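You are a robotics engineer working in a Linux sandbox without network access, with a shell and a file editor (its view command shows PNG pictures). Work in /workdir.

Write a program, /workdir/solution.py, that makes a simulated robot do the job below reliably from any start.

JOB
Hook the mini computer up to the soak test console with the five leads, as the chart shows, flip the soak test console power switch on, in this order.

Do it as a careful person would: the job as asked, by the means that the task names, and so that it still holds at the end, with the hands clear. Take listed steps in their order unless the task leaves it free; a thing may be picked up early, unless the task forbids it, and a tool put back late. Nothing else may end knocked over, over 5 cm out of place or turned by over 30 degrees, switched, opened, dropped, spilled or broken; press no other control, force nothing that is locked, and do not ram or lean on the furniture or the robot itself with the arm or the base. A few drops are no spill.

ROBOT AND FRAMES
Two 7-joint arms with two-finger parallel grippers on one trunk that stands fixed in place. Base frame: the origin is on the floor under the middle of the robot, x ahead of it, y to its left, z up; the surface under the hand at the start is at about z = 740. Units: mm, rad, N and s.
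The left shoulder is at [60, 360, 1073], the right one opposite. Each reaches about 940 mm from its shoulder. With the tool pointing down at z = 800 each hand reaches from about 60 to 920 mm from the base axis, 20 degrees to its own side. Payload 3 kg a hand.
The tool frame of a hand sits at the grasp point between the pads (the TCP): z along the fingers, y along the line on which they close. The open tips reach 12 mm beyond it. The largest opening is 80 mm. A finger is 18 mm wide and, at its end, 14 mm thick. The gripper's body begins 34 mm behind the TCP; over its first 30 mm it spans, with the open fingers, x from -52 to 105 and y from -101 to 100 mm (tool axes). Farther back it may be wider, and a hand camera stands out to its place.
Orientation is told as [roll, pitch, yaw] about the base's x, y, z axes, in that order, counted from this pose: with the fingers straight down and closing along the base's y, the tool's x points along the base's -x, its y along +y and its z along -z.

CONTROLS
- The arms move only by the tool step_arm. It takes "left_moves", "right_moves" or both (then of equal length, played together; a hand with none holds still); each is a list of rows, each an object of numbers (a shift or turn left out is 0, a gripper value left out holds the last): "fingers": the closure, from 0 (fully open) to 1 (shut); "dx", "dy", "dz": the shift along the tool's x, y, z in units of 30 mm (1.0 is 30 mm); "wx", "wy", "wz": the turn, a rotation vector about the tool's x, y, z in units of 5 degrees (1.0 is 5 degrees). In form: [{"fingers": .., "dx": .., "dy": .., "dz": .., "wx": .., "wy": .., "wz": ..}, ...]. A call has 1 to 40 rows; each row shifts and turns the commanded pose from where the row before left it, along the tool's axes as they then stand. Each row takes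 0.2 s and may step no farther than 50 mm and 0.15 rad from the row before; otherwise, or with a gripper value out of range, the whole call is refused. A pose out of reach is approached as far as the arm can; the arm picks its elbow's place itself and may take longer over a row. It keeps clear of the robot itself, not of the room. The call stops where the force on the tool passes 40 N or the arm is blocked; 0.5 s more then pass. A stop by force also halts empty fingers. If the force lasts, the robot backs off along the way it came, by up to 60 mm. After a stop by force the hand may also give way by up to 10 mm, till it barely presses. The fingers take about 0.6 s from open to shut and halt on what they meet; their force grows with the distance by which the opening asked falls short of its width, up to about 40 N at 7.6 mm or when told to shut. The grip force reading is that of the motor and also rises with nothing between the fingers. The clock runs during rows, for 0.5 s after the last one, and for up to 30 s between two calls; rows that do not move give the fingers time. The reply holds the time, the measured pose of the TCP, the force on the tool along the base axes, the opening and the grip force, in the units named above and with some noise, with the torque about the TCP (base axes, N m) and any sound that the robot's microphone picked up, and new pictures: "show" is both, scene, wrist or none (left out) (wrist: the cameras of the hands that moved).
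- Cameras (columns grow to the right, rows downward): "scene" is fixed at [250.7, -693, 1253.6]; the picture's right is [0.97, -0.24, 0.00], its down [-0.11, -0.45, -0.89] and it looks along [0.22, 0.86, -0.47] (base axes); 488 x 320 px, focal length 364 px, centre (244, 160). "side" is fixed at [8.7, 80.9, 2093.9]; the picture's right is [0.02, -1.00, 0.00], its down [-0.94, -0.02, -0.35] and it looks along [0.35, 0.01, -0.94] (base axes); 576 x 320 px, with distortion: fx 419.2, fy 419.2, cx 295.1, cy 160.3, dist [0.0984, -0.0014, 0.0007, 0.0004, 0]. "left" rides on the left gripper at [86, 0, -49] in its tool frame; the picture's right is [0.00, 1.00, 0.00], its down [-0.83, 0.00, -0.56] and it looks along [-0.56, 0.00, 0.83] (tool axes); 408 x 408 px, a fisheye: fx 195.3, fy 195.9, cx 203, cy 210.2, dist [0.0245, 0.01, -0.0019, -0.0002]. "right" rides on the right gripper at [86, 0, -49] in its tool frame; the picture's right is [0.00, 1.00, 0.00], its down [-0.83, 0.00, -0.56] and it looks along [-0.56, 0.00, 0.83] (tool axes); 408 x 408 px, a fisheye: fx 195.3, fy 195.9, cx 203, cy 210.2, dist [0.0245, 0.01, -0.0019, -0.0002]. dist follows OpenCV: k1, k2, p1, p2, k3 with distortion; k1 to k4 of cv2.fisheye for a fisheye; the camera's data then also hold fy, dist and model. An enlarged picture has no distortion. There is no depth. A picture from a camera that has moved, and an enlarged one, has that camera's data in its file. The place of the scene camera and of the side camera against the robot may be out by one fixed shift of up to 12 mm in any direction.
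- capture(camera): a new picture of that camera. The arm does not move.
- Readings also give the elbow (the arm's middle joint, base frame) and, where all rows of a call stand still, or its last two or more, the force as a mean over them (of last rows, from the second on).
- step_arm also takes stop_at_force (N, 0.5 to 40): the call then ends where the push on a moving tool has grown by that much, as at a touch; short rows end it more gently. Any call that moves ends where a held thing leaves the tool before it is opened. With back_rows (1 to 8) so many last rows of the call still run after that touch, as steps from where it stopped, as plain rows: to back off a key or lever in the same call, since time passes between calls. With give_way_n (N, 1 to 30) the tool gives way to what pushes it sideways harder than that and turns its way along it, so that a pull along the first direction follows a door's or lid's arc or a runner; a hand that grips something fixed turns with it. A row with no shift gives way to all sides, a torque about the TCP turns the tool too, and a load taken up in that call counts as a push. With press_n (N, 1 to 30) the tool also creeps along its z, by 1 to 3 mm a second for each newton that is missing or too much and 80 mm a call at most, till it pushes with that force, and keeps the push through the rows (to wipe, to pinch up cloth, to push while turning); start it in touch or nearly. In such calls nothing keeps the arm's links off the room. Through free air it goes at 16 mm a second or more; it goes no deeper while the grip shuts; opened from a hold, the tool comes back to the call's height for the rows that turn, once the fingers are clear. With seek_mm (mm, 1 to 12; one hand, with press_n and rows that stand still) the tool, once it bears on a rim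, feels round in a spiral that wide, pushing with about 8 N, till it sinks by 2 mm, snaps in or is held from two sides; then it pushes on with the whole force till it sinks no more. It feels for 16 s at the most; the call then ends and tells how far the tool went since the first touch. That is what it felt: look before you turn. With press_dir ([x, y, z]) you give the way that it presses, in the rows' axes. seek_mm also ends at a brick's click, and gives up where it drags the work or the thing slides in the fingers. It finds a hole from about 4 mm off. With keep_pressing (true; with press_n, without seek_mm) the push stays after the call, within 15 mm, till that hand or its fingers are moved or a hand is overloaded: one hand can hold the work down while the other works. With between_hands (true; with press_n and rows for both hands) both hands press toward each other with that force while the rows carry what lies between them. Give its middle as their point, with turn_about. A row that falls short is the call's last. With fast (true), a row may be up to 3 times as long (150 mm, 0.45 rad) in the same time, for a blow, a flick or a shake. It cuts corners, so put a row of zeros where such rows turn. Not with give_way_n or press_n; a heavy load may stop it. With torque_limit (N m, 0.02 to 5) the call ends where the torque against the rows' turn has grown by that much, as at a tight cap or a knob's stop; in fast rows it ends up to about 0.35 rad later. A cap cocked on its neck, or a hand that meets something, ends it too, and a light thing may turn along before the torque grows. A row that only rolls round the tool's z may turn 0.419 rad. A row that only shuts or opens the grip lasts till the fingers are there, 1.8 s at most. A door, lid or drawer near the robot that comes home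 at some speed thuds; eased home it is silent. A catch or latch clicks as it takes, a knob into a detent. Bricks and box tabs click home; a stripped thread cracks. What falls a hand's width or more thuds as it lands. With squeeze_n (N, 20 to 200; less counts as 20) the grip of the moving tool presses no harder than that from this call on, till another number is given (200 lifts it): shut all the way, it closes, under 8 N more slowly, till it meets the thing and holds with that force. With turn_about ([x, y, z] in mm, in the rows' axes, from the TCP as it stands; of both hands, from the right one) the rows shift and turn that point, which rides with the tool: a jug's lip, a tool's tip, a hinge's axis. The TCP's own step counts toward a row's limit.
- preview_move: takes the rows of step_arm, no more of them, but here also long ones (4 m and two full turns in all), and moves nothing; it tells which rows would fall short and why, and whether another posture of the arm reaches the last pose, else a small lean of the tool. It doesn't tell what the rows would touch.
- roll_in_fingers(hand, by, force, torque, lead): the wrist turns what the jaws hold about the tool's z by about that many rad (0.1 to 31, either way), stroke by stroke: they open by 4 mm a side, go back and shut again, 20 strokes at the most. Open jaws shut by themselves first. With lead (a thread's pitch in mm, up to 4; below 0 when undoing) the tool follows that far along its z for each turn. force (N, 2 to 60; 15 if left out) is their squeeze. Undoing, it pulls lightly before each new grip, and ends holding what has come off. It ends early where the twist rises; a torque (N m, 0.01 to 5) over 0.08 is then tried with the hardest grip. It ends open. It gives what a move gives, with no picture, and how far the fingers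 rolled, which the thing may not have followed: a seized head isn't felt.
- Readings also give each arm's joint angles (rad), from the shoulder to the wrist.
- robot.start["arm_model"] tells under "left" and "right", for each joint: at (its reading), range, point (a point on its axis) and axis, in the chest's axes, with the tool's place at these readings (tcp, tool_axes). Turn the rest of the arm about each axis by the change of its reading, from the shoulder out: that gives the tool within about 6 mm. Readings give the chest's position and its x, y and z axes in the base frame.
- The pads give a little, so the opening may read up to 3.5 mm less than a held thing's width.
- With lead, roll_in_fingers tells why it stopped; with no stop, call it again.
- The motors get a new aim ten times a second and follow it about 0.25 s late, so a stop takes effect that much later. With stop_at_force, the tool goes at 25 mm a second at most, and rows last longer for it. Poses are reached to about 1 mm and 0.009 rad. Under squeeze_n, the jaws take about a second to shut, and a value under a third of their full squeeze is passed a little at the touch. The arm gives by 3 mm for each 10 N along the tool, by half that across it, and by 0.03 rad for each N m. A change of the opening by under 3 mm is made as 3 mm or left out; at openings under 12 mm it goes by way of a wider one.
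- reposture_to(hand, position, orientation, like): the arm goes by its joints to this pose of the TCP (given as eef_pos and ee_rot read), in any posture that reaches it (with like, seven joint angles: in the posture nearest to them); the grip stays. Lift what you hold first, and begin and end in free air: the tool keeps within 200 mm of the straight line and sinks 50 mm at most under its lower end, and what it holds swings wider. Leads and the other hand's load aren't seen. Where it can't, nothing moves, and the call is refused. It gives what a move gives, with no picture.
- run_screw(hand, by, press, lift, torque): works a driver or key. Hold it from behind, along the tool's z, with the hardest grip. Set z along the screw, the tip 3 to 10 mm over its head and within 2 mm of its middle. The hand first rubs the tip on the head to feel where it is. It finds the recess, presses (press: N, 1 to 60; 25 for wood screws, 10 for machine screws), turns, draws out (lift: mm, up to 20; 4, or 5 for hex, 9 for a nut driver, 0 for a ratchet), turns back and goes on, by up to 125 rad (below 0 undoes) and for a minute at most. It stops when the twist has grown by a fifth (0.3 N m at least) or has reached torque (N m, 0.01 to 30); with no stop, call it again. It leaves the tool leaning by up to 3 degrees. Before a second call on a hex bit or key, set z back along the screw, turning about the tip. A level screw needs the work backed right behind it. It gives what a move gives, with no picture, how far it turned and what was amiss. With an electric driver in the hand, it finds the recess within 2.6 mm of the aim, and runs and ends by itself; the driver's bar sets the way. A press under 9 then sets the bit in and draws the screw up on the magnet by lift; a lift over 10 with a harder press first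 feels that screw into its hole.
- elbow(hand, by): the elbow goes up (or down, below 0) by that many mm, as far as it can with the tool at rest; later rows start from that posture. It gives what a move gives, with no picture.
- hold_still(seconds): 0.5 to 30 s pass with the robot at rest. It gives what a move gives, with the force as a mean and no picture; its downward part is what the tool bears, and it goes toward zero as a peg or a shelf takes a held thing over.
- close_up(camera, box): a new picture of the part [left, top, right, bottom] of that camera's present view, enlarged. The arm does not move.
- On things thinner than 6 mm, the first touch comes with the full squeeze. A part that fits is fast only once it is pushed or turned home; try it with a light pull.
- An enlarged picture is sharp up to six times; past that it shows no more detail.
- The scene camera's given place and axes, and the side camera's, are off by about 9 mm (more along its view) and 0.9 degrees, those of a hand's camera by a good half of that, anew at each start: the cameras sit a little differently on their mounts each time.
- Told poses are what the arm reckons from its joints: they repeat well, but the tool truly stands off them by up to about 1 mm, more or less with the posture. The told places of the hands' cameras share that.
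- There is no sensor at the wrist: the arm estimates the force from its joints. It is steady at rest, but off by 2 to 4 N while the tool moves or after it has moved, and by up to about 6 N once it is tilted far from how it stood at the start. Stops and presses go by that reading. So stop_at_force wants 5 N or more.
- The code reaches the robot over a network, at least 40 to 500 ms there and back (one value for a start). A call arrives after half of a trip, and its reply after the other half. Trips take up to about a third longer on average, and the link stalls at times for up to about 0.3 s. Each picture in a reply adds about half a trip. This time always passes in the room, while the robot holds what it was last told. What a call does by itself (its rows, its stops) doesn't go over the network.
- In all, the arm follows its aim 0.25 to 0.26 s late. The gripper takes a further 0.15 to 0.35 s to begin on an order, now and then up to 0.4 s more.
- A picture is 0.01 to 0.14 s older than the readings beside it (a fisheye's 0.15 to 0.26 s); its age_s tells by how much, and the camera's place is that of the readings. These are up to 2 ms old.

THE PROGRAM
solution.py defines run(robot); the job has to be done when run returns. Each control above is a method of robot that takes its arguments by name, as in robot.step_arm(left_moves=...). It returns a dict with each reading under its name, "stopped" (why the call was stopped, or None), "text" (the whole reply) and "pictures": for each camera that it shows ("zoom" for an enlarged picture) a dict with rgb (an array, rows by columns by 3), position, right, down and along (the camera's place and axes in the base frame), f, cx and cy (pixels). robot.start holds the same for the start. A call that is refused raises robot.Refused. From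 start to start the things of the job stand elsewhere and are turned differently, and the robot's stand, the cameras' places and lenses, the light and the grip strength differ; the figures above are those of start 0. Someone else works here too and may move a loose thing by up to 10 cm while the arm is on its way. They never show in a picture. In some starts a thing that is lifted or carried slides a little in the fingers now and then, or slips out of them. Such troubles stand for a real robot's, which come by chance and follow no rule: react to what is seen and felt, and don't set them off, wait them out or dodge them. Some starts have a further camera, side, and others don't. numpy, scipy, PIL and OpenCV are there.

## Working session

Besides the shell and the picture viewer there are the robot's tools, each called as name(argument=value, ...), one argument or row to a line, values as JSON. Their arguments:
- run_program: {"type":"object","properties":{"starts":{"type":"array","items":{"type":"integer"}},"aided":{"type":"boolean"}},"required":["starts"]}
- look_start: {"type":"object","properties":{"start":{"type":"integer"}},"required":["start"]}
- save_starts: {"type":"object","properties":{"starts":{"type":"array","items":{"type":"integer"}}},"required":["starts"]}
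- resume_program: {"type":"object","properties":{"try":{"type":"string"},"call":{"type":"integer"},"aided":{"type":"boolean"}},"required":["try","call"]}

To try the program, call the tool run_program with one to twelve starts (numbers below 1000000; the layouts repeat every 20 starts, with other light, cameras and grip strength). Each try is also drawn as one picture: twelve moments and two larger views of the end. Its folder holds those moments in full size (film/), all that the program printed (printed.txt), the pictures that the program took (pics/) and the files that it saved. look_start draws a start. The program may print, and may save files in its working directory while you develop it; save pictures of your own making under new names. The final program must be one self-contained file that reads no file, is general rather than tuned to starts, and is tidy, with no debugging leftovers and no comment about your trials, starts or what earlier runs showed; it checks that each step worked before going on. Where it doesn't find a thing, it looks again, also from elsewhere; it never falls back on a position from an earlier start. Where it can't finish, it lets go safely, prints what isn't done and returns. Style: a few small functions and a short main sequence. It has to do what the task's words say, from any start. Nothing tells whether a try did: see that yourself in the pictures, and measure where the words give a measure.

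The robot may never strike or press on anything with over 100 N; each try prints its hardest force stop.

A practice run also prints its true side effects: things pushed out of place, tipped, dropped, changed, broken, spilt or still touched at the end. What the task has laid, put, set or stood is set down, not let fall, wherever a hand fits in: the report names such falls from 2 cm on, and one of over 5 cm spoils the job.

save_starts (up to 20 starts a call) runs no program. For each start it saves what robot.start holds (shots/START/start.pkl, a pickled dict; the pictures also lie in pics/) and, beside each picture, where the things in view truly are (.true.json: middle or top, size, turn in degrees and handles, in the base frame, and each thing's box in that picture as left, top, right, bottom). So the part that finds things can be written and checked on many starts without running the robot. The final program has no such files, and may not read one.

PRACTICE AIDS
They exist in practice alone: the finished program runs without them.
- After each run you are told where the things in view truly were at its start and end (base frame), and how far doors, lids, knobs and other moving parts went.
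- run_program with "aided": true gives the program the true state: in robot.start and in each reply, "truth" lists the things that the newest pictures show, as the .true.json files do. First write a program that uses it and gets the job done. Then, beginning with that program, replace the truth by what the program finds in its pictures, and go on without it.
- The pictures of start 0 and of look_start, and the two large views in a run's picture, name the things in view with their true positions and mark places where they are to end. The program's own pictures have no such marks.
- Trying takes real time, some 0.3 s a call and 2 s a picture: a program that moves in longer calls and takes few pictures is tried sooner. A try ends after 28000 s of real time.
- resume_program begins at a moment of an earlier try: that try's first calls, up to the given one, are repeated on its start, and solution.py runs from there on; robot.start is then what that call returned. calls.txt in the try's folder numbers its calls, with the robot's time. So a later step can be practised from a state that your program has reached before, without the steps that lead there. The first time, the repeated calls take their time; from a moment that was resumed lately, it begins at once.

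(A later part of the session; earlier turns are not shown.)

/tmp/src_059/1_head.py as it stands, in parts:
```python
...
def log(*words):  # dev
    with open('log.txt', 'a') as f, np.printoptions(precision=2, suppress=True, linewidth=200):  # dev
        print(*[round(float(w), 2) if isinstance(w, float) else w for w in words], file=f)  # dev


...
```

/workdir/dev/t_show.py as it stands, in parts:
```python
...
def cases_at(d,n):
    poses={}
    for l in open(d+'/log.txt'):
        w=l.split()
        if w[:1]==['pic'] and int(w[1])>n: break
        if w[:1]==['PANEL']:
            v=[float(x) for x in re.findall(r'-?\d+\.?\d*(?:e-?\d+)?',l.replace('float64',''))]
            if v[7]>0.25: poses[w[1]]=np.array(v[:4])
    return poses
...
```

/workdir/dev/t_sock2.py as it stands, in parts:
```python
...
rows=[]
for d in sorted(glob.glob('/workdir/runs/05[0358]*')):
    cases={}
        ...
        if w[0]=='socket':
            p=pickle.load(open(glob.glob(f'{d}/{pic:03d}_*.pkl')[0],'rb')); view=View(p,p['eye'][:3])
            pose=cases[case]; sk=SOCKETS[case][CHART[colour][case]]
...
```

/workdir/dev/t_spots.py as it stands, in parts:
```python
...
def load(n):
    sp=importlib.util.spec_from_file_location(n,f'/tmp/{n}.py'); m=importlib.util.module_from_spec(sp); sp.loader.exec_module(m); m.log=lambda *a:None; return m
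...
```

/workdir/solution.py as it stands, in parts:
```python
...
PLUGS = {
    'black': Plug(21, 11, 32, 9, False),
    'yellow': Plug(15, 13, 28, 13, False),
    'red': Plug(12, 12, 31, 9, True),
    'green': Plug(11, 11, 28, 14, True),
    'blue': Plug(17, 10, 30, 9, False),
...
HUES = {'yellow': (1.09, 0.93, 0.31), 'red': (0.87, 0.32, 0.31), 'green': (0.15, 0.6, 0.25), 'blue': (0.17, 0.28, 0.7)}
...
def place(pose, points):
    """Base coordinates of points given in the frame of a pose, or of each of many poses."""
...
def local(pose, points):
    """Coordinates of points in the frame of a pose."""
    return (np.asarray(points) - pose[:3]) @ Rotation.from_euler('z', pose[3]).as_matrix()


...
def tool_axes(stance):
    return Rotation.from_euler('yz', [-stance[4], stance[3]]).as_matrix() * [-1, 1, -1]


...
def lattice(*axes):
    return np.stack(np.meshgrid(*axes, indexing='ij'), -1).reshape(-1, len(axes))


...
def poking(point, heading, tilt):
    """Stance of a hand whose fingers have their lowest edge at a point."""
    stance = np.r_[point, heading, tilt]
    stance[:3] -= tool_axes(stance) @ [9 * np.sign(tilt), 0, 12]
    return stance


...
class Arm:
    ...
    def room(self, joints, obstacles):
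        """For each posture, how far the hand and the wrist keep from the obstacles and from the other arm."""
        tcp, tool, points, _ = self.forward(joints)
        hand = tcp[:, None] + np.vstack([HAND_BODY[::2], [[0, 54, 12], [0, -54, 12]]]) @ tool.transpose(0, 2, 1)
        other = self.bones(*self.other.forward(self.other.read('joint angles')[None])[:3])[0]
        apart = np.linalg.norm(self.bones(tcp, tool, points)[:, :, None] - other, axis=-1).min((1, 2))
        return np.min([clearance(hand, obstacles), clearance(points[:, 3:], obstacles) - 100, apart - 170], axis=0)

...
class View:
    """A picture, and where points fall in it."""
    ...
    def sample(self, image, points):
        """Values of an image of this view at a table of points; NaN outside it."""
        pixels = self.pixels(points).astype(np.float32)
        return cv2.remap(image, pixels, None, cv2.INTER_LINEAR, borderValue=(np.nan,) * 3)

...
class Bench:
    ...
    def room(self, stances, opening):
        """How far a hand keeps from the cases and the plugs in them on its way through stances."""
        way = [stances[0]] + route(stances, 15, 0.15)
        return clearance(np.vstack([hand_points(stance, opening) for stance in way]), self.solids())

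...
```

View /workdir/v/a.png

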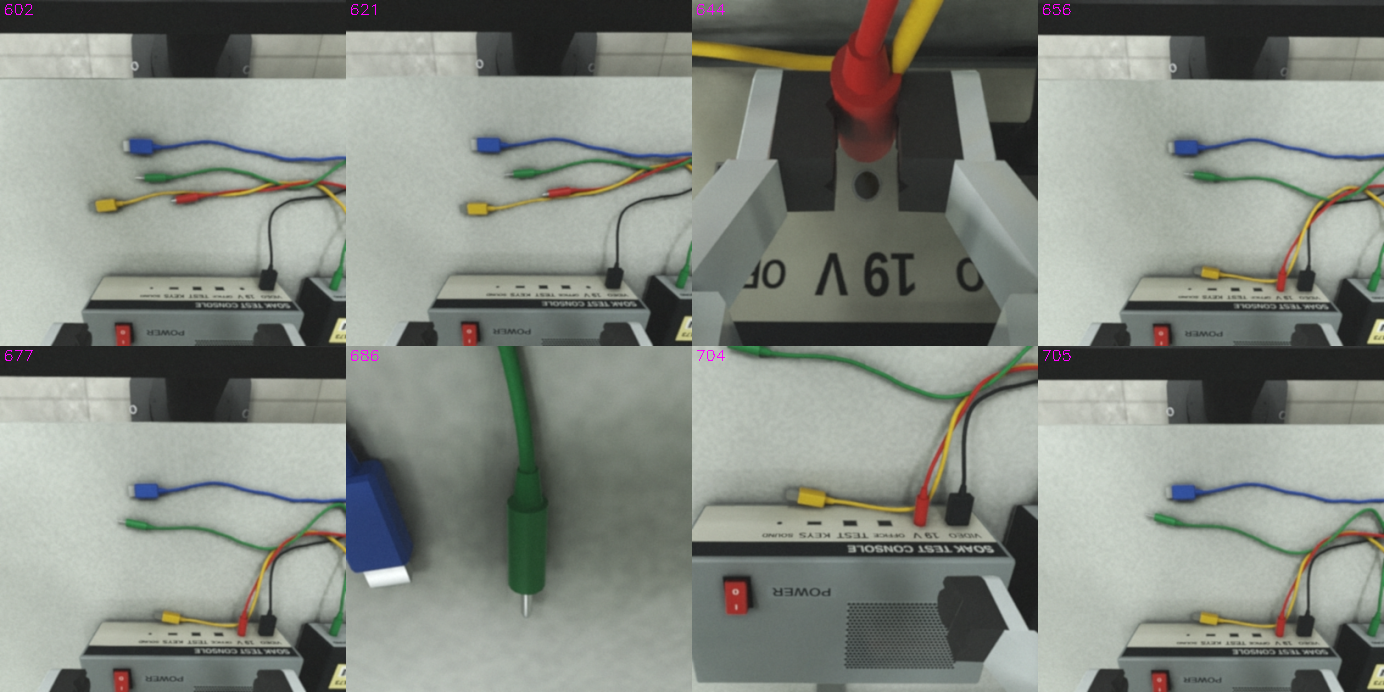

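```bash
cd /workdir; cat > /tmp/t.py <<'EOF'
import sys,json,cv2; sys.path.insert(0,'/workdir')
from solution import *
class B(Bench):
    def __init__(s): pass
b=B(); b.cases={'console':np.array([499.2,80.5,782,0]),'computer':np.array([500,377,782,0.])}
b.seated={('black','console'),('red','console')}
p=b.cases['console']
for y in (-178,-153,-140,-120):
  for aside in (0,11,22):
    b.loose={'yellow':np.r_[place(p,[-11,y,-35.5]),-1.75]}
    plug=PLUGS['yellow']; middle=local(p,place(b.loose['yellow'],[-plug.body/2,0,0]))
    print(y,aside,[(out,tilt,round(float(b.room([poking(place(p,[middle[0]-out,middle[1]-aside,-41]),np.pi,tilt)],78)),1)) for out in (4,7,10) for tilt in (-0.7,-0.85,-1.0)])
EOF
cd /tmp; python /tmp/t.py
cat > /workdir/dev/t_along.py <<'EOF'
import sys,re,glob,pickle; sys.path.insert(0,'/workdir')
from solution import *
rows=[]
for d in sorted(glob.glob('/workdir/runs/05[0358]*')):
    steps=[]
    for l in open(d+'/log.txt'):
        w=l.split()
        if not w: continue
        if w[0]=='STEP': colour,case=w[2],w[3]; steps.append(w[1][0].upper()+w[2][:3])
        if w[0]=='pic': pic=int(w[1])
        if w[0]=='socket':
            f=glob.glob(f'{d}/{pic:03d}_*.pkl')[0]; p=pickle.load(open(f,'rb')); view=View(p,p['eye'][:3]); st=p['stance']
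            pts=st[:3]+lattice(np.arange(-24,-8,1.5),np.arange(-16,17,1.5),[5])@tool_axes(st).T
            rgb=view.sample(view.rgb,pts[None])[0]; rgb=rgb[np.isfinite(rgb).all(1)]
            tint=(rgb-rgb.mean(1,keepdims=True))/(rgb.mean(1,keepdims=True)+15)
            hues=np.array([h-np.mean(h) for h in HUES.values()]); hues/=np.linalg.norm(hues,axis=1,keepdims=True)
            al=tint@hues.T; best=al.argmax(1); ok=al.max(1)>0.35
            sh={c:float(((best==i)&ok).mean()) for i,c in enumerate(HUES) if c!=colour}
            rows.append((max(sh.values()),d[-12:],pic,colour,case,max(sh,key=sh.get),steps,len(steps)))
rows.sort(key=lambda r:-r[0]); print(len(rows))
for r in rows[:26]: print(round(r[0],2),*r[1:6],' '.join(r[6][r[7]:r[7]+6]))
pickle.dump([r[1:3] for r in rows[:20]],open('/tmp/along.pkl','wb'))
ims=[]
for r in rows[:20]:
    im=np.array(pickle.load(open(glob.glob(f'/workdir/runs/{r[1]}/{r[2]:03d}_*.pkl')[0],'rb'))['rgb'])[:,:,::-1]; im=cv2.resize(im,(260,260)); cv2.putText(im,f'{r[1]} {r[2]} {r[0]:.2f}',(3,250),0,0.5,(255,0,255),1); ims.append(im)
cv2.imwrite('/workdir/v/a.png',np.vstack([np.hstack(ims[i:i+5]) for i in range(0,20,5)]))
EOF
python /workdir/dev/t_along.py
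```

```text
-178 0 [(4, -0.7, -1.3), (4, -0.85, 0.6), (4, -1.0, 2.8), (7, -0.7, 1.7), (7, -0.85, 3.6), (7, -1.0, 5.8), (10, -0.7, 2.2), (10, -0.85, 6.6), (10, -1.0, 8.8)]
-178 11 [(4, -0.7, -1.3), (4, -0.85, 0.6), (4, -1.0, 2.8), (7, -0.7, 1.7), (7, -0.85, 3.6), (7, -1.0, 5.8), (10, -0.7, 2.2), (10, -0.85, 6.6), (10, -1.0, 8.8)]
-178 22 [(4, -0.7, -2.1), (4, -0.85, 0.6), (4, -1.0, 2.8), (7, -0.7, -1.5), (7, -0.85, 3.6), (7, -1.0, 5.8), (10, -0.7, 1.5), (10, -0.85, 6.6), (10, -1.0, 8.8)]
-153 0 [(4, -0.7, -6.7), (4, -0.85, -4.7), (4, -1.0, -3.9), (7, -0.7, -6.5), (7, -0.85, -4.7), (7, -1.0, -2.0), (10, -0.7, -3.5), (10, -0.85, -3.6), (10, -1.0, -2.0)]
-153 11 [(4, -0.7, -1.3), (4, -0.85, 0.6), (4, -1.0, 2.8), (7, -0.7, 1.7), (7, -0.85, 3.6), (7, -1.0, 4.2), (10, -0.7, 2.2), (10, -0.85, 4.2), (10, -1.0, 4.2)]
-153 22 [(4, -0.7, -1.3), (4, -0.85, 0.6), (4, -1.0, 2.8), (7, -0.7, 1.7), (7, -0.85, 3.6), (7, -1.0, 5.8), (10, -0.7, 2.2), (10, -0.85, 6.6), (10, -1.0, 8.8)]
-140 0 [(4, -0.7, -1.3), (4, -0.85, 0.6), (4, -1.0, 1.8), (7, -0.7, 1.7), (7, -0.85, 1.8), (7, -1.0, 1.8), (10, -0.7, 1.8), (10, -0.85, 1.8), (10, -1.0, 1.8)]
-140 11 [(4, -0.7, -6.7), (4, -0.85, -4.7), (4, -1.0, -3.9), (7, -0.7, -6.5), (7, -0.85, -4.7), (7, -1.0, -2.0), (10, -0.7, -3.5), (10, -0.85, -3.6), (10, -1.0, -2.0)]
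-140 22 [(4, -0.7, -1.3), (4, -0.85, 0.6), (4, -1.0, 2.2), (7, -0.7, 1.7), (7, -0.85, 2.2), (7, -1.0, 2.2), (10, -0.7, 2.2), (10, -0.85, 2.2), (10, -1.0, 2.2)]
-120 0 [(4, -0.7, -3.8), (4, -0.85, -3.8), (4, -1.0, -3.8), (7, -0.7, -3.8), (7, -0.85, -3.8), (7, -1.0, -2.0), (10, -0.7, -3.5), (10, -0.85, -3.6), (10, -1.0, -2.0)]
-120 11 [(4, -0.7, -1.3), (4, -0.85, 0.6), (4, -1.0, 2.8), (7, -0.7, 1.7), (7, -0.85, 3.6), (7, -1.0, 5.1), (10, -0.7, 2.2), (10, -0.85, 6.6), (10, -1.0, 5.1)]
-120 22 [(4, -0.7, -1.3), (4, -0.85, -0.2), (4, -1.0, -0.2), (7, -0.7, -0.2), (7, -0.85, -0.2), (7, -1.0, -0.2), (10, -0.7, -0.2), (10, -0.85, -0.2), (10, -1.0, -0.2)]
483
0.74 053_start182 37 yellow computer green Myel Syel Pyel Sblu Pblu Mred
0.04 053_start192 91 black console yellow Myel Sbla Pbla Pbla Sred Pred
0.0 050_start141 18 green computer yellow Mred Pyel Sblu Pblu Pbla Sred
0.0 050_start141 25 yellow computer red Sblu Pblu Pbla Sred Mbla Pbla
0.0 050_start141 32 blue computer yellow Pbla Sred Mbla Pbla Pred Mred
0.0 050_start141 36 black computer yellow Sred Mbla Pbla Pred Mred Rred
0.0 050_start141 46 black computer yellow Pred Mred Rred Pred Myel Mbla
0.0 050_start141 59 red computer yellow Myel Mbla Pbla Sred Pred Mred
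0.0 050_start141 70 black console yellow Sred Pred Mred Pred Syel Pyel
0.0 050_start141 83 red console yellow Syel Pyel Pyel Mgre Sblu Pblu
0.0 050_start141 93 yellow console red Mgre Sblu Pblu Sgre Pgre
0.0 050_start141 103 blue console yellow Sgre Pgre
0.0 050_start141 110 green console yellow 
0.0 050_start154 26 green computer yellow Syel Pyel Sblu Pblu Sblu Pblu
0.0 050_start154 33 yellow computer red Sblu Pblu Sblu Pblu Pbla Sred
0.0 050_start154 46 blue computer yellow Pbla Sred Pred Mred Pred Mred
0.0 050_start154 50 black computer yellow Sred Pred Mred Pred Mred Rbla
0.0 050_start154 63 red computer yellow Mred Rbla Pbla Sred Pred Mred
0.0 050_start154 74 black console yellow Sred Pred Mred Pred Syel Pyel
0.0 050_start154 87 red console yellow Syel Pyel Pyel Mgre Sblu Pblu
0.0 050_start154 97 yellow console red Mgre Sblu Pblu Sgre Pgre
0.0 050_start154 107 blue console yellow Sgre Pgre
0.0 050_start154 114 green console yellow 
0.0 050_start157 48 green computer yellow Syel Pyel Myel Ryel Myel Syel
0.0 050_start157 70 yellow computer red Sblu Pblu Pbla Sred Pred Mred
0.0 050_start157 77 blue computer yellow Pbla Sred Pred Mred Sbla Myel
```

View /workdir/v/a.png

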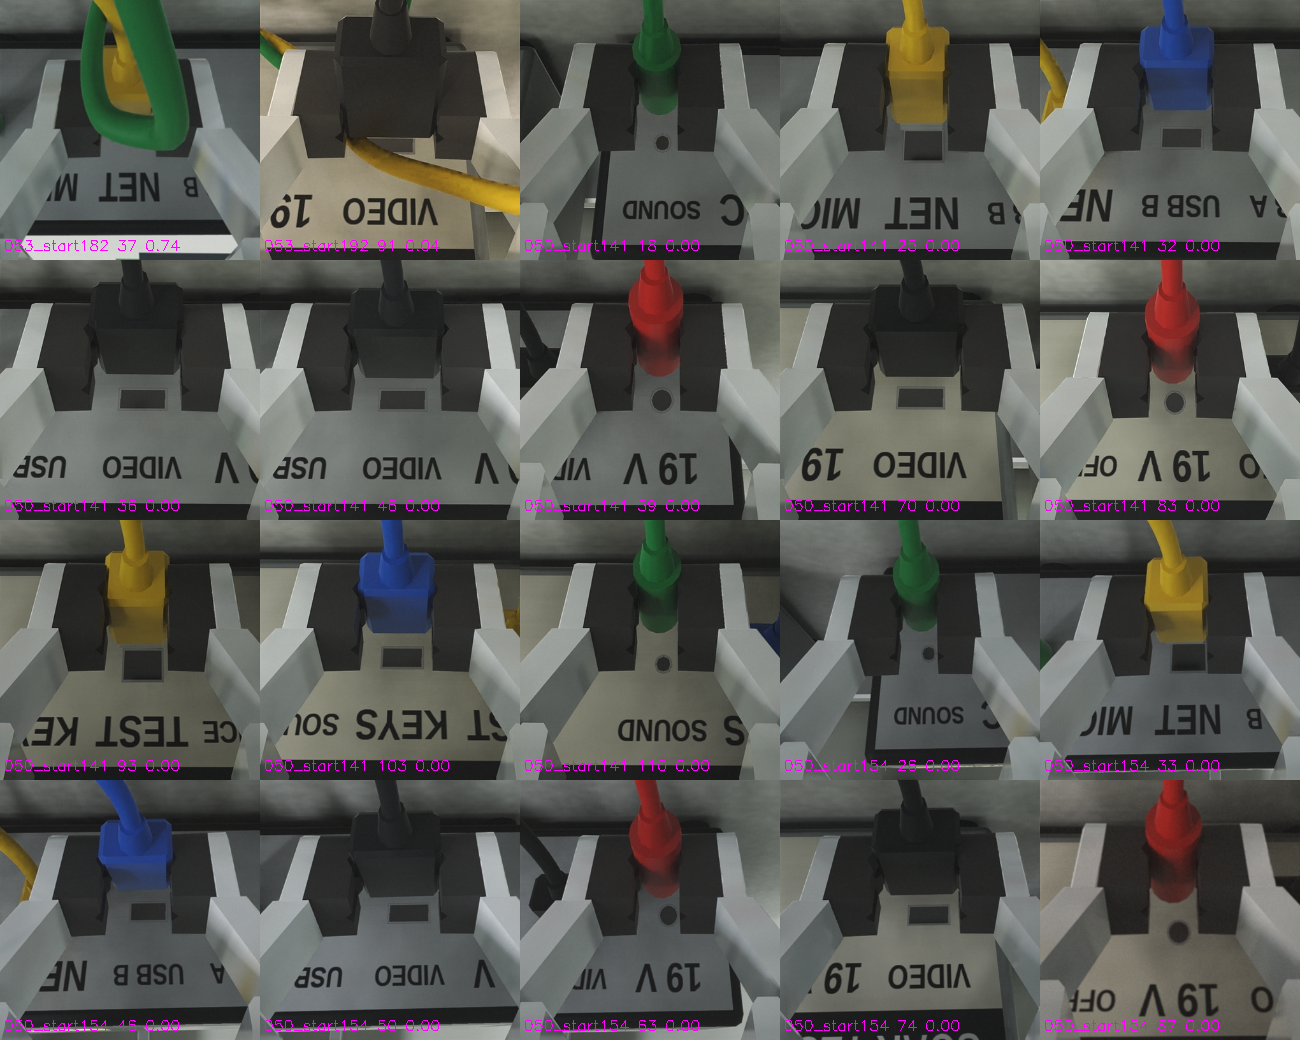

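```bash
cd /workdir; cat > dev/t_cov.py <<'EOF'
import sys,re,glob,numpy as np
rows=[]
for d in sorted(glob.glob('/workdir/runs/05[358]*')):
    steps=[];cov=None;pic=0
    for l in open(d+'/log.txt'):
        w=l.split()
        if not w: continue
        if w[0]=='pic': pic=w[1]
        if w[0]=='covered': cov=float(l.split('[')[1].strip(' ]\n'))
        if w[0]=='STEP':
            steps.append(w[1][0].upper()+w[2][:3])
            if w[1]=='plug_in': rows.append([cov,d[-12:],pic,steps,len(steps)-1])
        if w[0]=='TROUBLE': steps.append('!')
for lo,hi in (0,.005),(.005,.03),(.03,.06),(.06,.1),(.1,.2),(.2,1):
    sel=[r for r in rows if lo<=r[0]<hi]; print(lo,hi,len(sel),'trouble',sum(r[3][r[4]+1:r[4]+2]==['!'] for r in sel))
for r in sorted(rows,key=lambda r:(r[1],r[4])):
    if r[0]>=0.03: print(r[0],r[1],r[2],' '.join(r[3][max(r[4]-2,0):r[4]]),'>',' '.join(r[3][r[4]:r[4]+6]))
EOF
python dev/t_cov.py; sed -i 's/np.arange(-24,-8,1.5)/np.arange(10,26,1.5)/; s/rows\[:26\]/rows[:20]/' dev/t_along.py; cd /tmp; python /workdir/dev/t_along.py
```

```text
0 0.005 81 trouble 8
0.005 0.03 60 trouble 6
0.03 0.06 88 trouble 4
0.06 0.1 115 trouble 3
0.1 0.2 43 trouble 6
0.2 1 30 trouble 16
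0.03 053_start181 13 Mbla > Pgre Mred Pyel Sblu Pblu Pbla
0.04 053_start181 27 Pyel Sblu > Pblu Pbla Sred ! Pred !
0.2 053_start181 38 Sred ! > Pred ! Sred Pred Mbla Myel
0.08 053_start181 44 ! Sred > Pred Mbla Myel Sbla Pbla Sred
0.05 053_start181 65 Pbla Sred > Pred Syel Pyel Mgre Sblu Pblu
0.06 053_start181 72 Pred Syel > Pyel Mgre Sblu Pblu Sgre Pgre
0.1 053_start181 82 Mgre Sblu > Pblu Sgre Pgre
0.08 053_start181 89 Pblu Sgre > Pgre
0.23 053_start182 29 Syel Mbla > Pyel ! Syel Pyel ! Myel
0.12 053_start182 35 ! Syel > Pyel ! Myel Syel Pyel Sblu
0.1 053_start182 45 Myel Syel > Pyel Sblu Pblu Mred Pbla Mbla
0.04 053_start182 52 Pyel Sblu > Pblu Mred Pbla Mbla Pbla Sred
0.06 053_start182 69 Pbla Sred > Pred Ryel Mred Rbla ! Rbla
0.08 053_start182 89 Rbla Sbla > Pbla Pbla ! Mbla Ryel Pbla
0.05 053_start182 110 Pbla Sred > Pred Syel Pyel Sblu Pblu Sgre
0.09 053_start182 117 Pred Syel > Pyel Sblu Pblu Sgre Pgre
0.07 053_start182 124 Pyel Sblu > Pblu Sgre Pgre
0.09 053_start182 131 Pblu Sgre > Pgre
0.04 053_start184 22 Mbla Sgre > Pgre Pyel Myel Pyel Sblu Pblu
0.06 053_start184 36 Pyel Sblu > Pblu Mred Pbla Sred Pred Myel
0.1 053_start184 50 Pbla Sred > Pred Myel Rred ! Rred !
0.06 053_start184 93 Pred Syel > Pyel Mgre Sblu Pblu Sgre Pgre
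0.05 053_start184 103 Mgre Sblu > Pblu Sgre Pgre
0.07 053_start184 110 Pblu Sgre > Pgre
0.05 053_start185 19 Mbla Sgre > Pgre Mbla Syel Pyel Sblu Pblu
0.07 053_start185 29 Mbla Syel > Pyel Sblu Pblu Mred Pbla Sred
0.05 053_start185 36 Pyel Sblu > Pblu Mred Pbla Sred Pred Ryel
0.11 053_start185 50 Pbla Sred > Pred Ryel Sbla Pbla Pred Ryel
0.03 053_start185 65 Sbla Pbla > Pred Ryel Syel Pyel Sblu Pblu
0.05 053_start185 75 Ryel Syel > Pyel Sblu Pblu Sgre Pgre
0.08 053_start185 82 Pyel Sblu > Pblu Sgre Pgre
0.09 053_start185 89 Pblu Sgre > Pgre
0.09 053_start187 32 Syel ! > Pyel Sblu Pblu Mred Pbla Sred
0.04 053_start187 39 Pyel Sblu > Pblu Mred Pbla Sred Pred Mred
0.04 053_start187 53 Pbla Sred > Pred Mred Rbla Ryel Sbla Pbla
0.04 053_start187 77 Sred Rgre > Pred Rgre Pyel Mgre ! Mgre
0.08 053_start187 106 Rgre Sblu > Pblu Sgre ! Pgre ! Sgre
0.31 053_start187 113 Sgre ! > Pgre ! Sgre Pgre ! Sgre
0.06 053_start187 119 ! Sgre > Pgre ! Sgre Pgre
0.06 053_start187 126 ! Sgre > Pgre
0.05 053_start192 19 Mbla Sgre > Pgre Pyel Mred Pblu Pbla Pred
0.21 053_start192 48 Sred Sred > Pred ! Sred Pred ! Sred
0.2 053_start192 55 ! Sred > Pred ! Sred Pred Pred Pred
0.18 053_start192 62 ! Sred > Pred Pred Pred Pred Pred Pred
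0.13 053_start192 89 Myel Sbla > Pbla ! Myel Sbla Pbla Pbla
0.1 053_start192 110 Pbla Sred > Pred Syel Pyel Sblu Pblu Sgre
0.06 053_start192 117 Pred Syel > Pyel Sblu Pblu Sgre Pgre
0.05 053_start192 124 Pyel Sblu > Pblu Sgre Pgre
0.06 053_start192 131 Pblu Sgre > Pgre
0.06 053_start193 16 Mbla Sgre > Pgre Syel Pyel Mred Sblu Pblu
0.1 053_start193 23 Pgre Syel > Pyel Mred Sblu Pblu Pbla Sred
0.05 053_start193 33 Mred Sblu > Pblu Pbla Sred Pred Myel Mred
0.12 053_start193 44 Pbla Sred > Pred Myel Mred Mblu Rbla Pbla
0.05 053_start193 68 Pbla Sred > Pred Syel Pyel Sblu Pblu Sgre
0.11 053_start193 75 Pred Syel > Pyel Sblu Pblu Sgre Pgre
0.09 053_start193 82 Pyel Sblu > Pblu Sgre Pgre
0.11 053_start193 89 Pblu Sgre > Pgre
0.08 053_start195 22 Mbla Sgre > Pgre Syel Pyel Sblu Pblu Pbla
0.1 053_start195 29 Pgre Syel > Pyel Sblu Pblu Pbla Mbla Pbla
0.04 053_start195 36 Pyel Sblu > Pblu Pbla Mbla Pbla Pred Mred
0.03 053_start195 47 Mbla Pbla > Pred Mred Rbla ! Rbla Mbla
0.11 053_start195 74 Pbla Sred > Pred Syel Pyel Sblu Pblu Sgre
0.07 053_start195 81 Pred Syel > Pyel Sblu Pblu Sgre Pgre
0.08 053_start195 88 Pyel Sblu > Pblu Sgre Pgre
0.09 053_start195 95 Pblu Sgre > Pgre
0.03 053_start197 23 Rbla Pgre > Pyel Sblu Pblu Pbla Sred Pred
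0.05 053_start197 30 Pyel Sblu > Pblu Pbla Sred Pred Mred Sbla
0.07 053_start197 41 Pbla Sred > Pred Mred Sbla Pbla Pred Syel
0.04 053_start197 52 Mred Sbla > Pbla Pred Syel Pyel Mgre Sblu
0.08 053_start197 63 Pred Syel > Pyel Mgre Sblu Pblu Sgre Pgre
0.07 053_start197 73 Mgre Sblu > Pblu Sgre Pgre
0.09 053_start197 80 Pblu Sgre > Pgre
0.03 053_start198 16 Ryel Mbla > Pgre Pyel Mred Sblu Pblu Pbla
0.06 053_start198 30 Mred Sblu > Pblu Pbla Sred Pred Myel Mred
0.09 053_start198 41 Pbla Sred > Pred Myel Mred Rbla Sbla Pbla
0.05 053_start198 65 Pbla Sred > Pred Syel Pyel Mgre Sblu Pblu
0.06 053_start198 72 Pred Syel > Pyel Mgre Sblu Pblu Sgre Pgre
0.1 053_start198 82 Mgre Sblu > Pblu Sgre Pgre
0.05 053_start198 89 Pblu Sgre > Pgre
0.08 053_start199 22 Mred Sgre > Pgre Syel Pyel Sblu Pblu Pbla
0.05 053_start199 29 Pgre Syel > Pyel Sblu Pblu Pbla Sred Pred
0.06 053_start199 36 Pyel Sblu > Pblu Pbla Sred Pred Myel Myel
0.09 053_start199 47 Pbla Sred > Pred Myel Myel Mbla Pbla Sred
0.14 053_start199 68 Pbla Sred > Pred Mred ! Sred Mred Myel
0.05 053_start199 93 Pred Syel > Pyel Pyel Sblu Pblu Sgre Pgre
0.09 053_start199 102 Pyel Sblu > Pblu Sgre Pgre
0.08 053_start199 109 Pblu Sgre > Pgre
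0.03 055_start187 22 ! Ryel > Pgre Mgre Pgre Syel Pyel Sblu
0.03 055_start187 25 Pgre Mgre > Pgre Syel Pyel Sblu Pblu Pbla
0.07 055_start187 32 Pgre Syel > Pyel Sblu Pblu Pbla Pred Mbla
0.04 055_start187 39 Pyel Sblu > Pblu Pbla Pred Mbla Ryel Sbla
0.03 055_start187 47 Pblu Pbla > Pred Mbla Ryel Sbla Pbla Mgre
0.05 055_start187 71 Mgre Sred > Pred Syel Pyel Sblu Pblu Sgre
0.09 055_start187 85 Pyel Sblu > Pblu Sgre Pgre
0.07 055_start187 92 Pblu Sgre > Pgre
0.05 055_start192 19 Mbla Sgre > Pgre Pyel Mred Pblu Pbla Sred
0.03 055_start192 41 Pbla Sred > Pred ! Pred ! Pred !
0.06 055_start192 72 Sred Sred > Pred Pred Myel Sbla ! Pbla
0.32 055_start192 89 Sbla ! > Pbla ! Sbla ! Pbla !
0.32 055_start192 95 Sbla ! > Pbla ! Sbla ! Mbla !
0.35 055_start192 104 Mbla ! > Pbla ! Sbla ! Pbla !
0.34 055_start192 110 Sbla ! > Pbla ! Sbla ! Mbla !
0.32 055_start192 121 Mbla ! > Pbla ! Sbla ! Pbla !
0.33 055_start192 127 Sbla ! > Pbla ! Sbla ! Mbla !
0.43 055_start192 138 ! Sbla > Pbla ! Sbla ! Mbla !
0.42 055_start192 156 ! Rbla > Pbla ! Sbla ! Mbla !
0.12 055_start192 175 ! Mbla > Pbla Sred Pred Syel ! Pyel
0.31 055_start192 182 Pbla Sred > Pred Syel ! Pyel Myel Pyel
0.22 055_start192 189 Syel ! > Pyel Myel Pyel Pblu Pgre
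0.06 055_start199 19 Mred Sgre > Pgre Pyel Myel Pyel Sblu Pblu
0.03 055_start199 26 Pyel Myel > Pyel Sblu Pblu Pbla Sred Pred
0.07 055_start199 33 Pyel Sblu > Pblu Pbla Sred Pred Myel Myel
0.09 055_start199 44 Pbla Sred > Pred Myel Myel Rbla Sbla !
0.13 055_start199 61 Sbla ! > Pbla ! Sbla Pbla ! Sbla
0.04 055_start199 67 ! Sbla > Pbla ! Sbla Mbla Pbla Sred
0.36 055_start199 84 Pbla Sred > Pred Mred ! Sred Pred Mred
0.34 055_start199 90 ! Sred > Pred Mred Sred ! Pred Mred
0.43 055_start199 96 Sred ! > Pred Mred Mred Myel Sred Pred
0.08 055_start199 108 Myel Sred > Pred Ryel Pyel Sblu Pblu Sgre
0.09 055_start199 122 Pyel Sblu > Pblu Sgre Pgre
0.09 055_start199 129 Pblu Sgre > Pgre
0.03 055_start201 13 Mbla > Pgre Mred Pyel Sblu Pblu Pbla
0.04 055_start201 27 Pyel Sblu > Pblu Pbla Sred ! Pred !
0.14 055_start201 38 Sred ! > Pred ! Sred Pred Myel Mbla
0.09 055_start201 44 ! Sred > Pred Myel Mbla Pbla Sred Pred
0.07 055_start201 62 Pbla Sred > Pred ! Pred Syel Pyel Mgre
0.07 055_start201 73 Pred Syel > Pyel Mgre Sblu Pblu Sgre Pgre
0.1 055_start201 83 Mgre Sblu > Pblu Sgre Pgre
0.08 055_start201 90 Pblu Sgre > Pgre
0.37 055_start202 26 Syel ! > Pyel Sblu Pblu Mred Pbla Mbla
0.05 055_start202 33 Pyel Sblu > Pblu Mred Pbla Mbla Pbla Pred
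0.07 055_start202 56 Sred Sred > Pred Myel Mred Rbla Sbla Pbla
0.13 055_start202 80 Pbla Sred > Pred Myel Syel Pyel Mgre Sblu
0.06 055_start202 90 Myel Syel > Pyel Mgre Sblu Pblu Sgre Pgre
0.05 055_start202 100 Mgre Sblu > Pblu Sgre Pgre
0.07 055_start202 107 Pblu Sgre > Pgre
0.06 055_start204 22 Rred Sgre > Pgre Pyel Mred Sblu Pblu Pbla
0.11 055_start204 36 Mred Sblu > Pblu Pbla Sred Pred Myel Rred
0.12 055_start204 47 Pbla Sred > Pred Myel Rred Mbla Pbla Pbla
0.1 055_start204 72 Pbla Sred > Pred Syel Pyel Mgre Sblu Pblu
0.05 055_start204 79 Pred Syel > Pyel Mgre Sblu Pblu Sgre Pgre
0.03 055_start204 89 Mgre Sblu > Pblu Sgre Pgre
0.08 055_start204 96 Pblu Sgre > Pgre
0.03 055_start207 30 Ryel Sgre > Pgre Syel Pyel Sblu Pblu Pbla
0.21 055_start207 37 Pgre Syel > Pyel Sblu Pblu Pbla Pred Mbla
0.03 055_start207 44 Pyel Sblu > Pblu Pbla Pred Mbla Ryel Sbla
0.37 055_start207 66 Sbla ! > Pbla Mbla Pbla ! Pbla Sred
0.04 055_start207 82 Pbla Sred > Pred ! Sred Pred Mgre !
0.05 055_start207 89 ! Sred > Pred Mgre ! Myel Mgre Syel
0.04 055_start207 105 Mgre Syel > Pyel Sblu Pblu Sgre Pgre
0.07 055_start207 112 Pyel Sblu > Pblu Sgre Pgre
0.06 055_start207 119 Pblu Sgre > Pgre
0.03 055_start210 16 Mgre Mbla > Pgre Pyel Sblu Pblu Pbla Sred
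0.06 055_start210 27 Pyel Sblu > Pblu Pbla Sred Pred Mgre Rbla
0.06 055_start210 38 Pbla Sred > Pred Mgre Rbla Sbla ! Pbla
0.23 055_start210 52 Sbla ! > Pbla ! Sbla Pbla Sred Pred
0.25 055_start210 58 ! Sbla > Pbla Sred Pred Mgre Ryel Syel
0.06 055_start210 65 Pbla Sred > Pred Mgre Ryel Syel Ryel !
0.08 055_start212 19 Mbla Sgre > Pgre Pyel Mred Pblu Pbla Mbla
0.03 055_start212 44 Pred Mred > Pred Myel Sbla Pbla Sred Pred
0.05 055_start213 16 Mbla Sgre > Pgre Syel Pyel Mred Sblu Pblu
0.08 055_start213 23 Pgre Syel > Pyel Mred Sblu Pblu Pbla Sred
0.06 055_start213 33 Mred Sblu > Pblu Pbla Sred ! Pred Myel
0.08 055_start213 44 Sred ! > Pred Myel Mred Mblu Rbla Pbla
0.04 055_start213 68 Pbla Sred > Pred Syel Pyel Sblu Pblu Sgre
0.06 055_start213 75 Pred Syel > Pyel Sblu Pblu Sgre Pgre
0.07 055_start213 82 Pyel Sblu > Pblu Sgre Pgre
0.09 055_start213 89 Pblu Sgre > Pgre
0.07 055_start217 26 Mred Syel > Pyel Sblu Pblu Sbla Pbla Sred
0.04 055_start217 33 Pyel Sblu > Pblu Sbla Pbla Sred Pred Sbla
0.15 055_start217 40 Pblu Sbla > Pbla Sred Pred Sbla ! Pbla
0.07 055_start217 47 Pbla Sred > Pred Sbla ! Pbla Mbla !
0.23 055_start217 55 Sbla ! > Pbla Mbla ! Myel Pbla Sred
0.04 055_start217 68 Pbla Sred > Pred Syel Pyel Mgre Sblu Pblu
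0.1 055_start217 75 Pred Syel > Pyel Mgre Sblu Pblu Sgre Pgre
0.05 055_start217 85 Mgre Sblu > Pblu Sgre Pgre
0.05 055_start217 92 Pblu Sgre > Pgre
0.04 055_start218 19 Mbla Sgre > Pgre Pyel Mred ! Mred Sblu
0.06 055_start218 36 Mred Sblu > Pblu Pbla Sred Pred Myel Mred
0.09 055_start218 47 Pbla Sred > Pred Myel Mred Rbla Sbla Pbla
0.08 055_start218 71 Pbla Sred > Pred Syel Pyel Mgre Sblu Pblu
0.06 055_start218 78 Pred Syel > Pyel Mgre Sblu Pblu Sgre Pgre
0.08 055_start218 88 Mgre Sblu > Pblu Sgre Pgre
0.08 055_start218 95 Pblu Sgre > Pgre
0.06 058_start192 19 Mbla Sgre > Pgre Pyel Mred Pblu Pbla Sred
0.04 058_start192 41 Pbla Sred > Pred Myel Sbla Myel Pbla Sred
0.31 058_start192 68 Mred Sred > Pred Syel Pyel Pblu Sgre Pgre
0.03 058_start192 75 Pred Syel > Pyel Pblu Sgre Pgre
0.03 058_start192 79 Syel Pyel > Pblu Sgre Pgre
0.05 058_start192 86 Pblu Sgre > Pgre
0.07 058_start199 22 Sgre Myel > Pgre Pyel Sblu Pblu Pbla Sred
0.03 058_start199 26 Myel Pgre > Pyel Sblu Pblu Pbla Sred Pred
0.07 058_start199 33 Pyel Sblu > Pblu Pbla Sred Pred Myel Mbla
0.1 058_start199 44 Pbla Sred > Pred Myel Mbla Pbla Sred Myel
0.11 058_start199 69 Sred Myel > Pred ! Sred Myel ! Myel
0.22 058_start199 83 Myel ! > Pred Mred ! Sred Pred Mred
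0.23 058_start199 89 ! Sred > Pred Mred Sred Pred Ryel Ryel
0.03 058_start199 95 Mred Sred > Pred Ryel Ryel Syel Pyel Sblu
0.05 058_start199 108 Ryel Syel > Pyel Sblu Pblu Sgre Pgre
0.09 058_start199 115 Pyel Sblu > Pblu Sgre Pgre
0.08 058_start199 122 Pblu Sgre > Pgre
0.03 058_start207 24 ! Ryel > Pgre Mgre Pgre Syel Pyel Sblu
0.03 058_start207 27 Pgre Mgre > Pgre Syel Pyel Sblu Pblu Sbla
0.1 058_start207 34 Pgre Syel > Pyel Sblu Pblu Sbla Pbla Pred
0.03 058_start207 41 Pyel Sblu > Pblu Sbla Pbla Pred Mbla Myel
0.17 058_start207 68 Myel Sbla > Pbla Sred Mgre ! Pred Pyel
0.05 058_start207 78 Mgre ! > Pred Pyel Sblu Pblu Pgre Mgre
0.03 058_start207 82 ! Pred > Pyel Sblu Pblu Pgre Mgre Pgre
0.05 058_start207 89 Pyel Sblu > Pblu Pgre Mgre Pgre
0.03 058_start207 93 Sblu Pblu > Pgre Mgre Pgre
0.06 058_start210 27 Pyel Sblu > Pblu Pbla Sred Pred Mgre Rbla
0.04 058_start210 38 Pbla Sred > Pred Mgre Rbla Sbla ! Pbla
0.2 058_start210 52 Sbla ! > Pbla Sred Pred Mgre Ryel Pyel
0.14 058_start210 59 Pbla Sred > Pred Mgre Ryel Pyel Mgre Mgre
0.06 058_start210 85 Pyel Sblu > Pblu Pgre
0.04 058_start221 27 Pyel Sblu > Pblu Pbla Sred ! Pred !
0.2 058_start221 38 Sred ! > Pred ! Sred Pred Myel Mbla
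0.09 058_start221 44 ! Sred > Pred Myel Mbla Pbla Sred Pred
0.08 058_start221 62 Pbla Sred > Pred Syel Pyel Mgre Sblu Pblu
0.06 058_start221 69 Pred Syel > Pyel Mgre Sblu Pblu Sgre Pgre
0.1 058_start221 79 Mgre Sblu > Pblu Sgre Pgre
0.07 058_start221 86 Pblu Sgre > Pgre
0.41 058_start222 32 Syel ! > Pyel ! Syel Pyel Sblu Pblu
0.07 058_start222 38 ! Syel > Pyel Sblu Pblu Pbla Mbla Pbla
0.05 058_start222 45 Pyel Sblu > Pblu Pbla Mbla Pbla Sred Pred
0.08 058_start222 59 Pbla Sred > Pred Mred Mbla Myel Sbla Pbla
0.03 058_start222 80 Sbla Pbla > Pred Syel Pyel Mgre Sblu Pblu
0.06 058_start222 87 Pred Syel > Pyel Mgre Sblu Pblu Sgre Pgre
0.05 058_start222 97 Mgre Sblu > Pblu Sgre Pgre
0.07 058_start222 104 Pblu Sgre > Pgre
0.06 058_start224 22 Rred Sgre > Pgre Pyel Mred Sblu Pblu Pbla
0.04 058_start224 36 Mred Sblu > Pblu Pbla Sred Pred Myel Mbla
0.14 058_start224 47 Pbla Sred > Pred Myel Mbla Mred Pbla Sred
0.04 058_start224 69 Pbla Sred > Pred Syel Pyel Mgre Sblu Pblu
0.09 058_start224 76 Pred Syel > Pyel Mgre Sblu Pblu Sgre Pgre
0.12 058_start224 86 Mgre Sblu > Pblu Sgre Pgre
0.11 058_start224 93 Pblu Sgre > Pgre
0.09 058_start225 19 Mbla Sgre > Pgre Syel Pyel Sblu Pblu Mred
0.06 058_start225 26 Pgre Syel > Pyel Sblu Pblu Mred Pbla Mbla
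0.09 058_start225 33 Pyel Sblu > Pblu Mred Pbla Mbla Pbla Sred
0.09 058_start225 50 Pbla Sred > Pred ! Mred Sred Pred !
0.04 058_start225 60 Mred Sred > Pred ! Pred ! Pred !
0.03 058_start225 117 Pbla Pbla > Pred Ryel Pyel Ryel Syel Pyel
0.06 058_start225 130 Ryel Syel > Pyel Myel Syel Pyel Sblu Pblu
0.06 058_start225 136 Myel Syel > Pyel Sblu Pblu Sgre Pgre
0.06 058_start225 143 Pyel Sblu > Pblu Sgre Pgre
0.08 058_start225 150 Pblu Sgre > Pgre
0.04 058_start233 16 Mbla Sgre > Pgre Syel Pyel Mred Sblu Pblu
0.1 058_start233 23 Pgre Syel > Pyel Mred Sblu Pblu Pbla Sred
0.11 058_start233 44 Pbla Sred > Pred ! Sred Pred Myel Rred
0.13 058_start233 50 ! Sred > Pred Myel Rred ! Rred !
0.05 058_start233 89 Pbla Sred > Pred Syel Pyel Sblu Pblu Sgre
0.11 058_start233 96 Pred Syel > Pyel Sblu Pblu Sgre Pgre
0.1 058_start233 103 Pyel Sblu > Pblu Sgre Pgre
0.11 058_start233 110 Pblu Sgre > Pgre
0.08 058_start235 19 Mbla Sgre > Pgre Syel Pyel Sblu Pblu Pbla
0.13 058_start235 26 Pgre Syel > Pyel Sblu Pblu Pbla Sred Pred
0.04 058_start235 33 Pyel Sblu > Pblu Pbla Sred Pred Mbla Rgre
0.07 058_start235 44 Pbla Sred > Pred Mbla Rgre Sbla Pbla Sred
0.05 058_start235 65 Pbla Sred > Pred Pred Pred Mgre Syel Pyel
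0.07 058_start235 79 Mgre Syel > Pyel Sblu Pblu Sgre Pgre
0.08 058_start235 86 Pyel Sblu > Pblu Sgre Pgre
0.04 058_start235 93 Pblu Sgre > Pgre
0.03 058_start237 19 Mred Rbla > Pgre Syel Pyel Sblu Pblu Pbla
0.06 058_start237 26 Pgre Syel > Pyel Sblu Pblu Pbla Sred Pred
0.07 058_start237 33 Pyel Sblu > Pblu Pbla Sred Pred Sbla !
0.08 058_start237 44 Pbla Sred > Pred Sbla ! Myel Pbla Mbla
0.07 058_start237 55 ! Myel > Pbla Mbla Pbla Pred Mgre Syel
0.08 058_start237 72 Mgre Syel > Pyel Sblu Pblu Sgre Pgre
0.08 058_start237 79 Pyel Sblu > Pblu Sgre Pgre
0.04 058_start237 86 Pblu Sgre > Pgre
0.07 058_start238 33 Mred Sblu > Pblu Pbla Sred Pred Myel Mred
0.1 058_start238 44 Pbla Sred > Pred Myel Mred Rbla Sbla Pbla
0.07 058_start238 90 Pred Syel > Pyel Mgre Sblu Pblu Sgre Pgre
0.05 058_start238 100 Mgre Sblu > Pblu Sgre Pgre
0.09 058_start238 107 Pblu Sgre > Pgre
483
0.46 053_start182 37 yellow computer green Myel Syel Pyel Sblu Pblu Mred
0.21 053_start182 91 black console yellow Pbla Mbla Ryel Pbla Sred Pred
0.18 058_start210 61 red console yellow Mgre Ryel Pyel Mgre Mgre Ryel
0.11 050_start157 70 yellow computer green Sblu Pblu Pbla Sred Pred Mred
0.09 055_start210 67 red console yellow Mgre Ryel Syel Ryel Ryel Syel
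0.08 050_start157 77 blue computer green Pbla Sred Pred Mred Sbla Myel
0.05 058_start225 119 red console yellow Ryel Pyel Ryel Syel Pyel Myel
0.03 055_start207 114 blue console yellow Sgre Pgre
0.0 050_start141 18 green computer yellow Mred Pyel Sblu Pblu Pbla Sred
0.0 050_start141 25 yellow computer red Sblu Pblu Pbla Sred Mbla Pbla
0.0 050_start141 32 blue computer yellow Pbla Sred Mbla Pbla Pred Mred
0.0 050_start141 36 black computer yellow Sred Mbla Pbla Pred Mred Rred
0.0 050_start141 46 black computer yellow Pred Mred Rred Pred Myel Mbla
0.0 050_start141 59 red computer yellow Myel Mbla Pbla Sred Pred Mred
0.0 050_start141 70 black console yellow Sred Pred Mred Pred Syel Pyel
0.0 050_start141 83 red console yellow Syel Pyel Pyel Mgre Sblu Pblu
0.0 050_start141 93 yellow console red Mgre Sblu Pblu Sgre Pgre
0.0 050_start141 103 blue console yellow Sgre Pgre
0.0 050_start141 110 green console yellow 
0.0 050_start154 26 green computer yellow Syel Pyel Sblu Pblu Sblu Pblu
```

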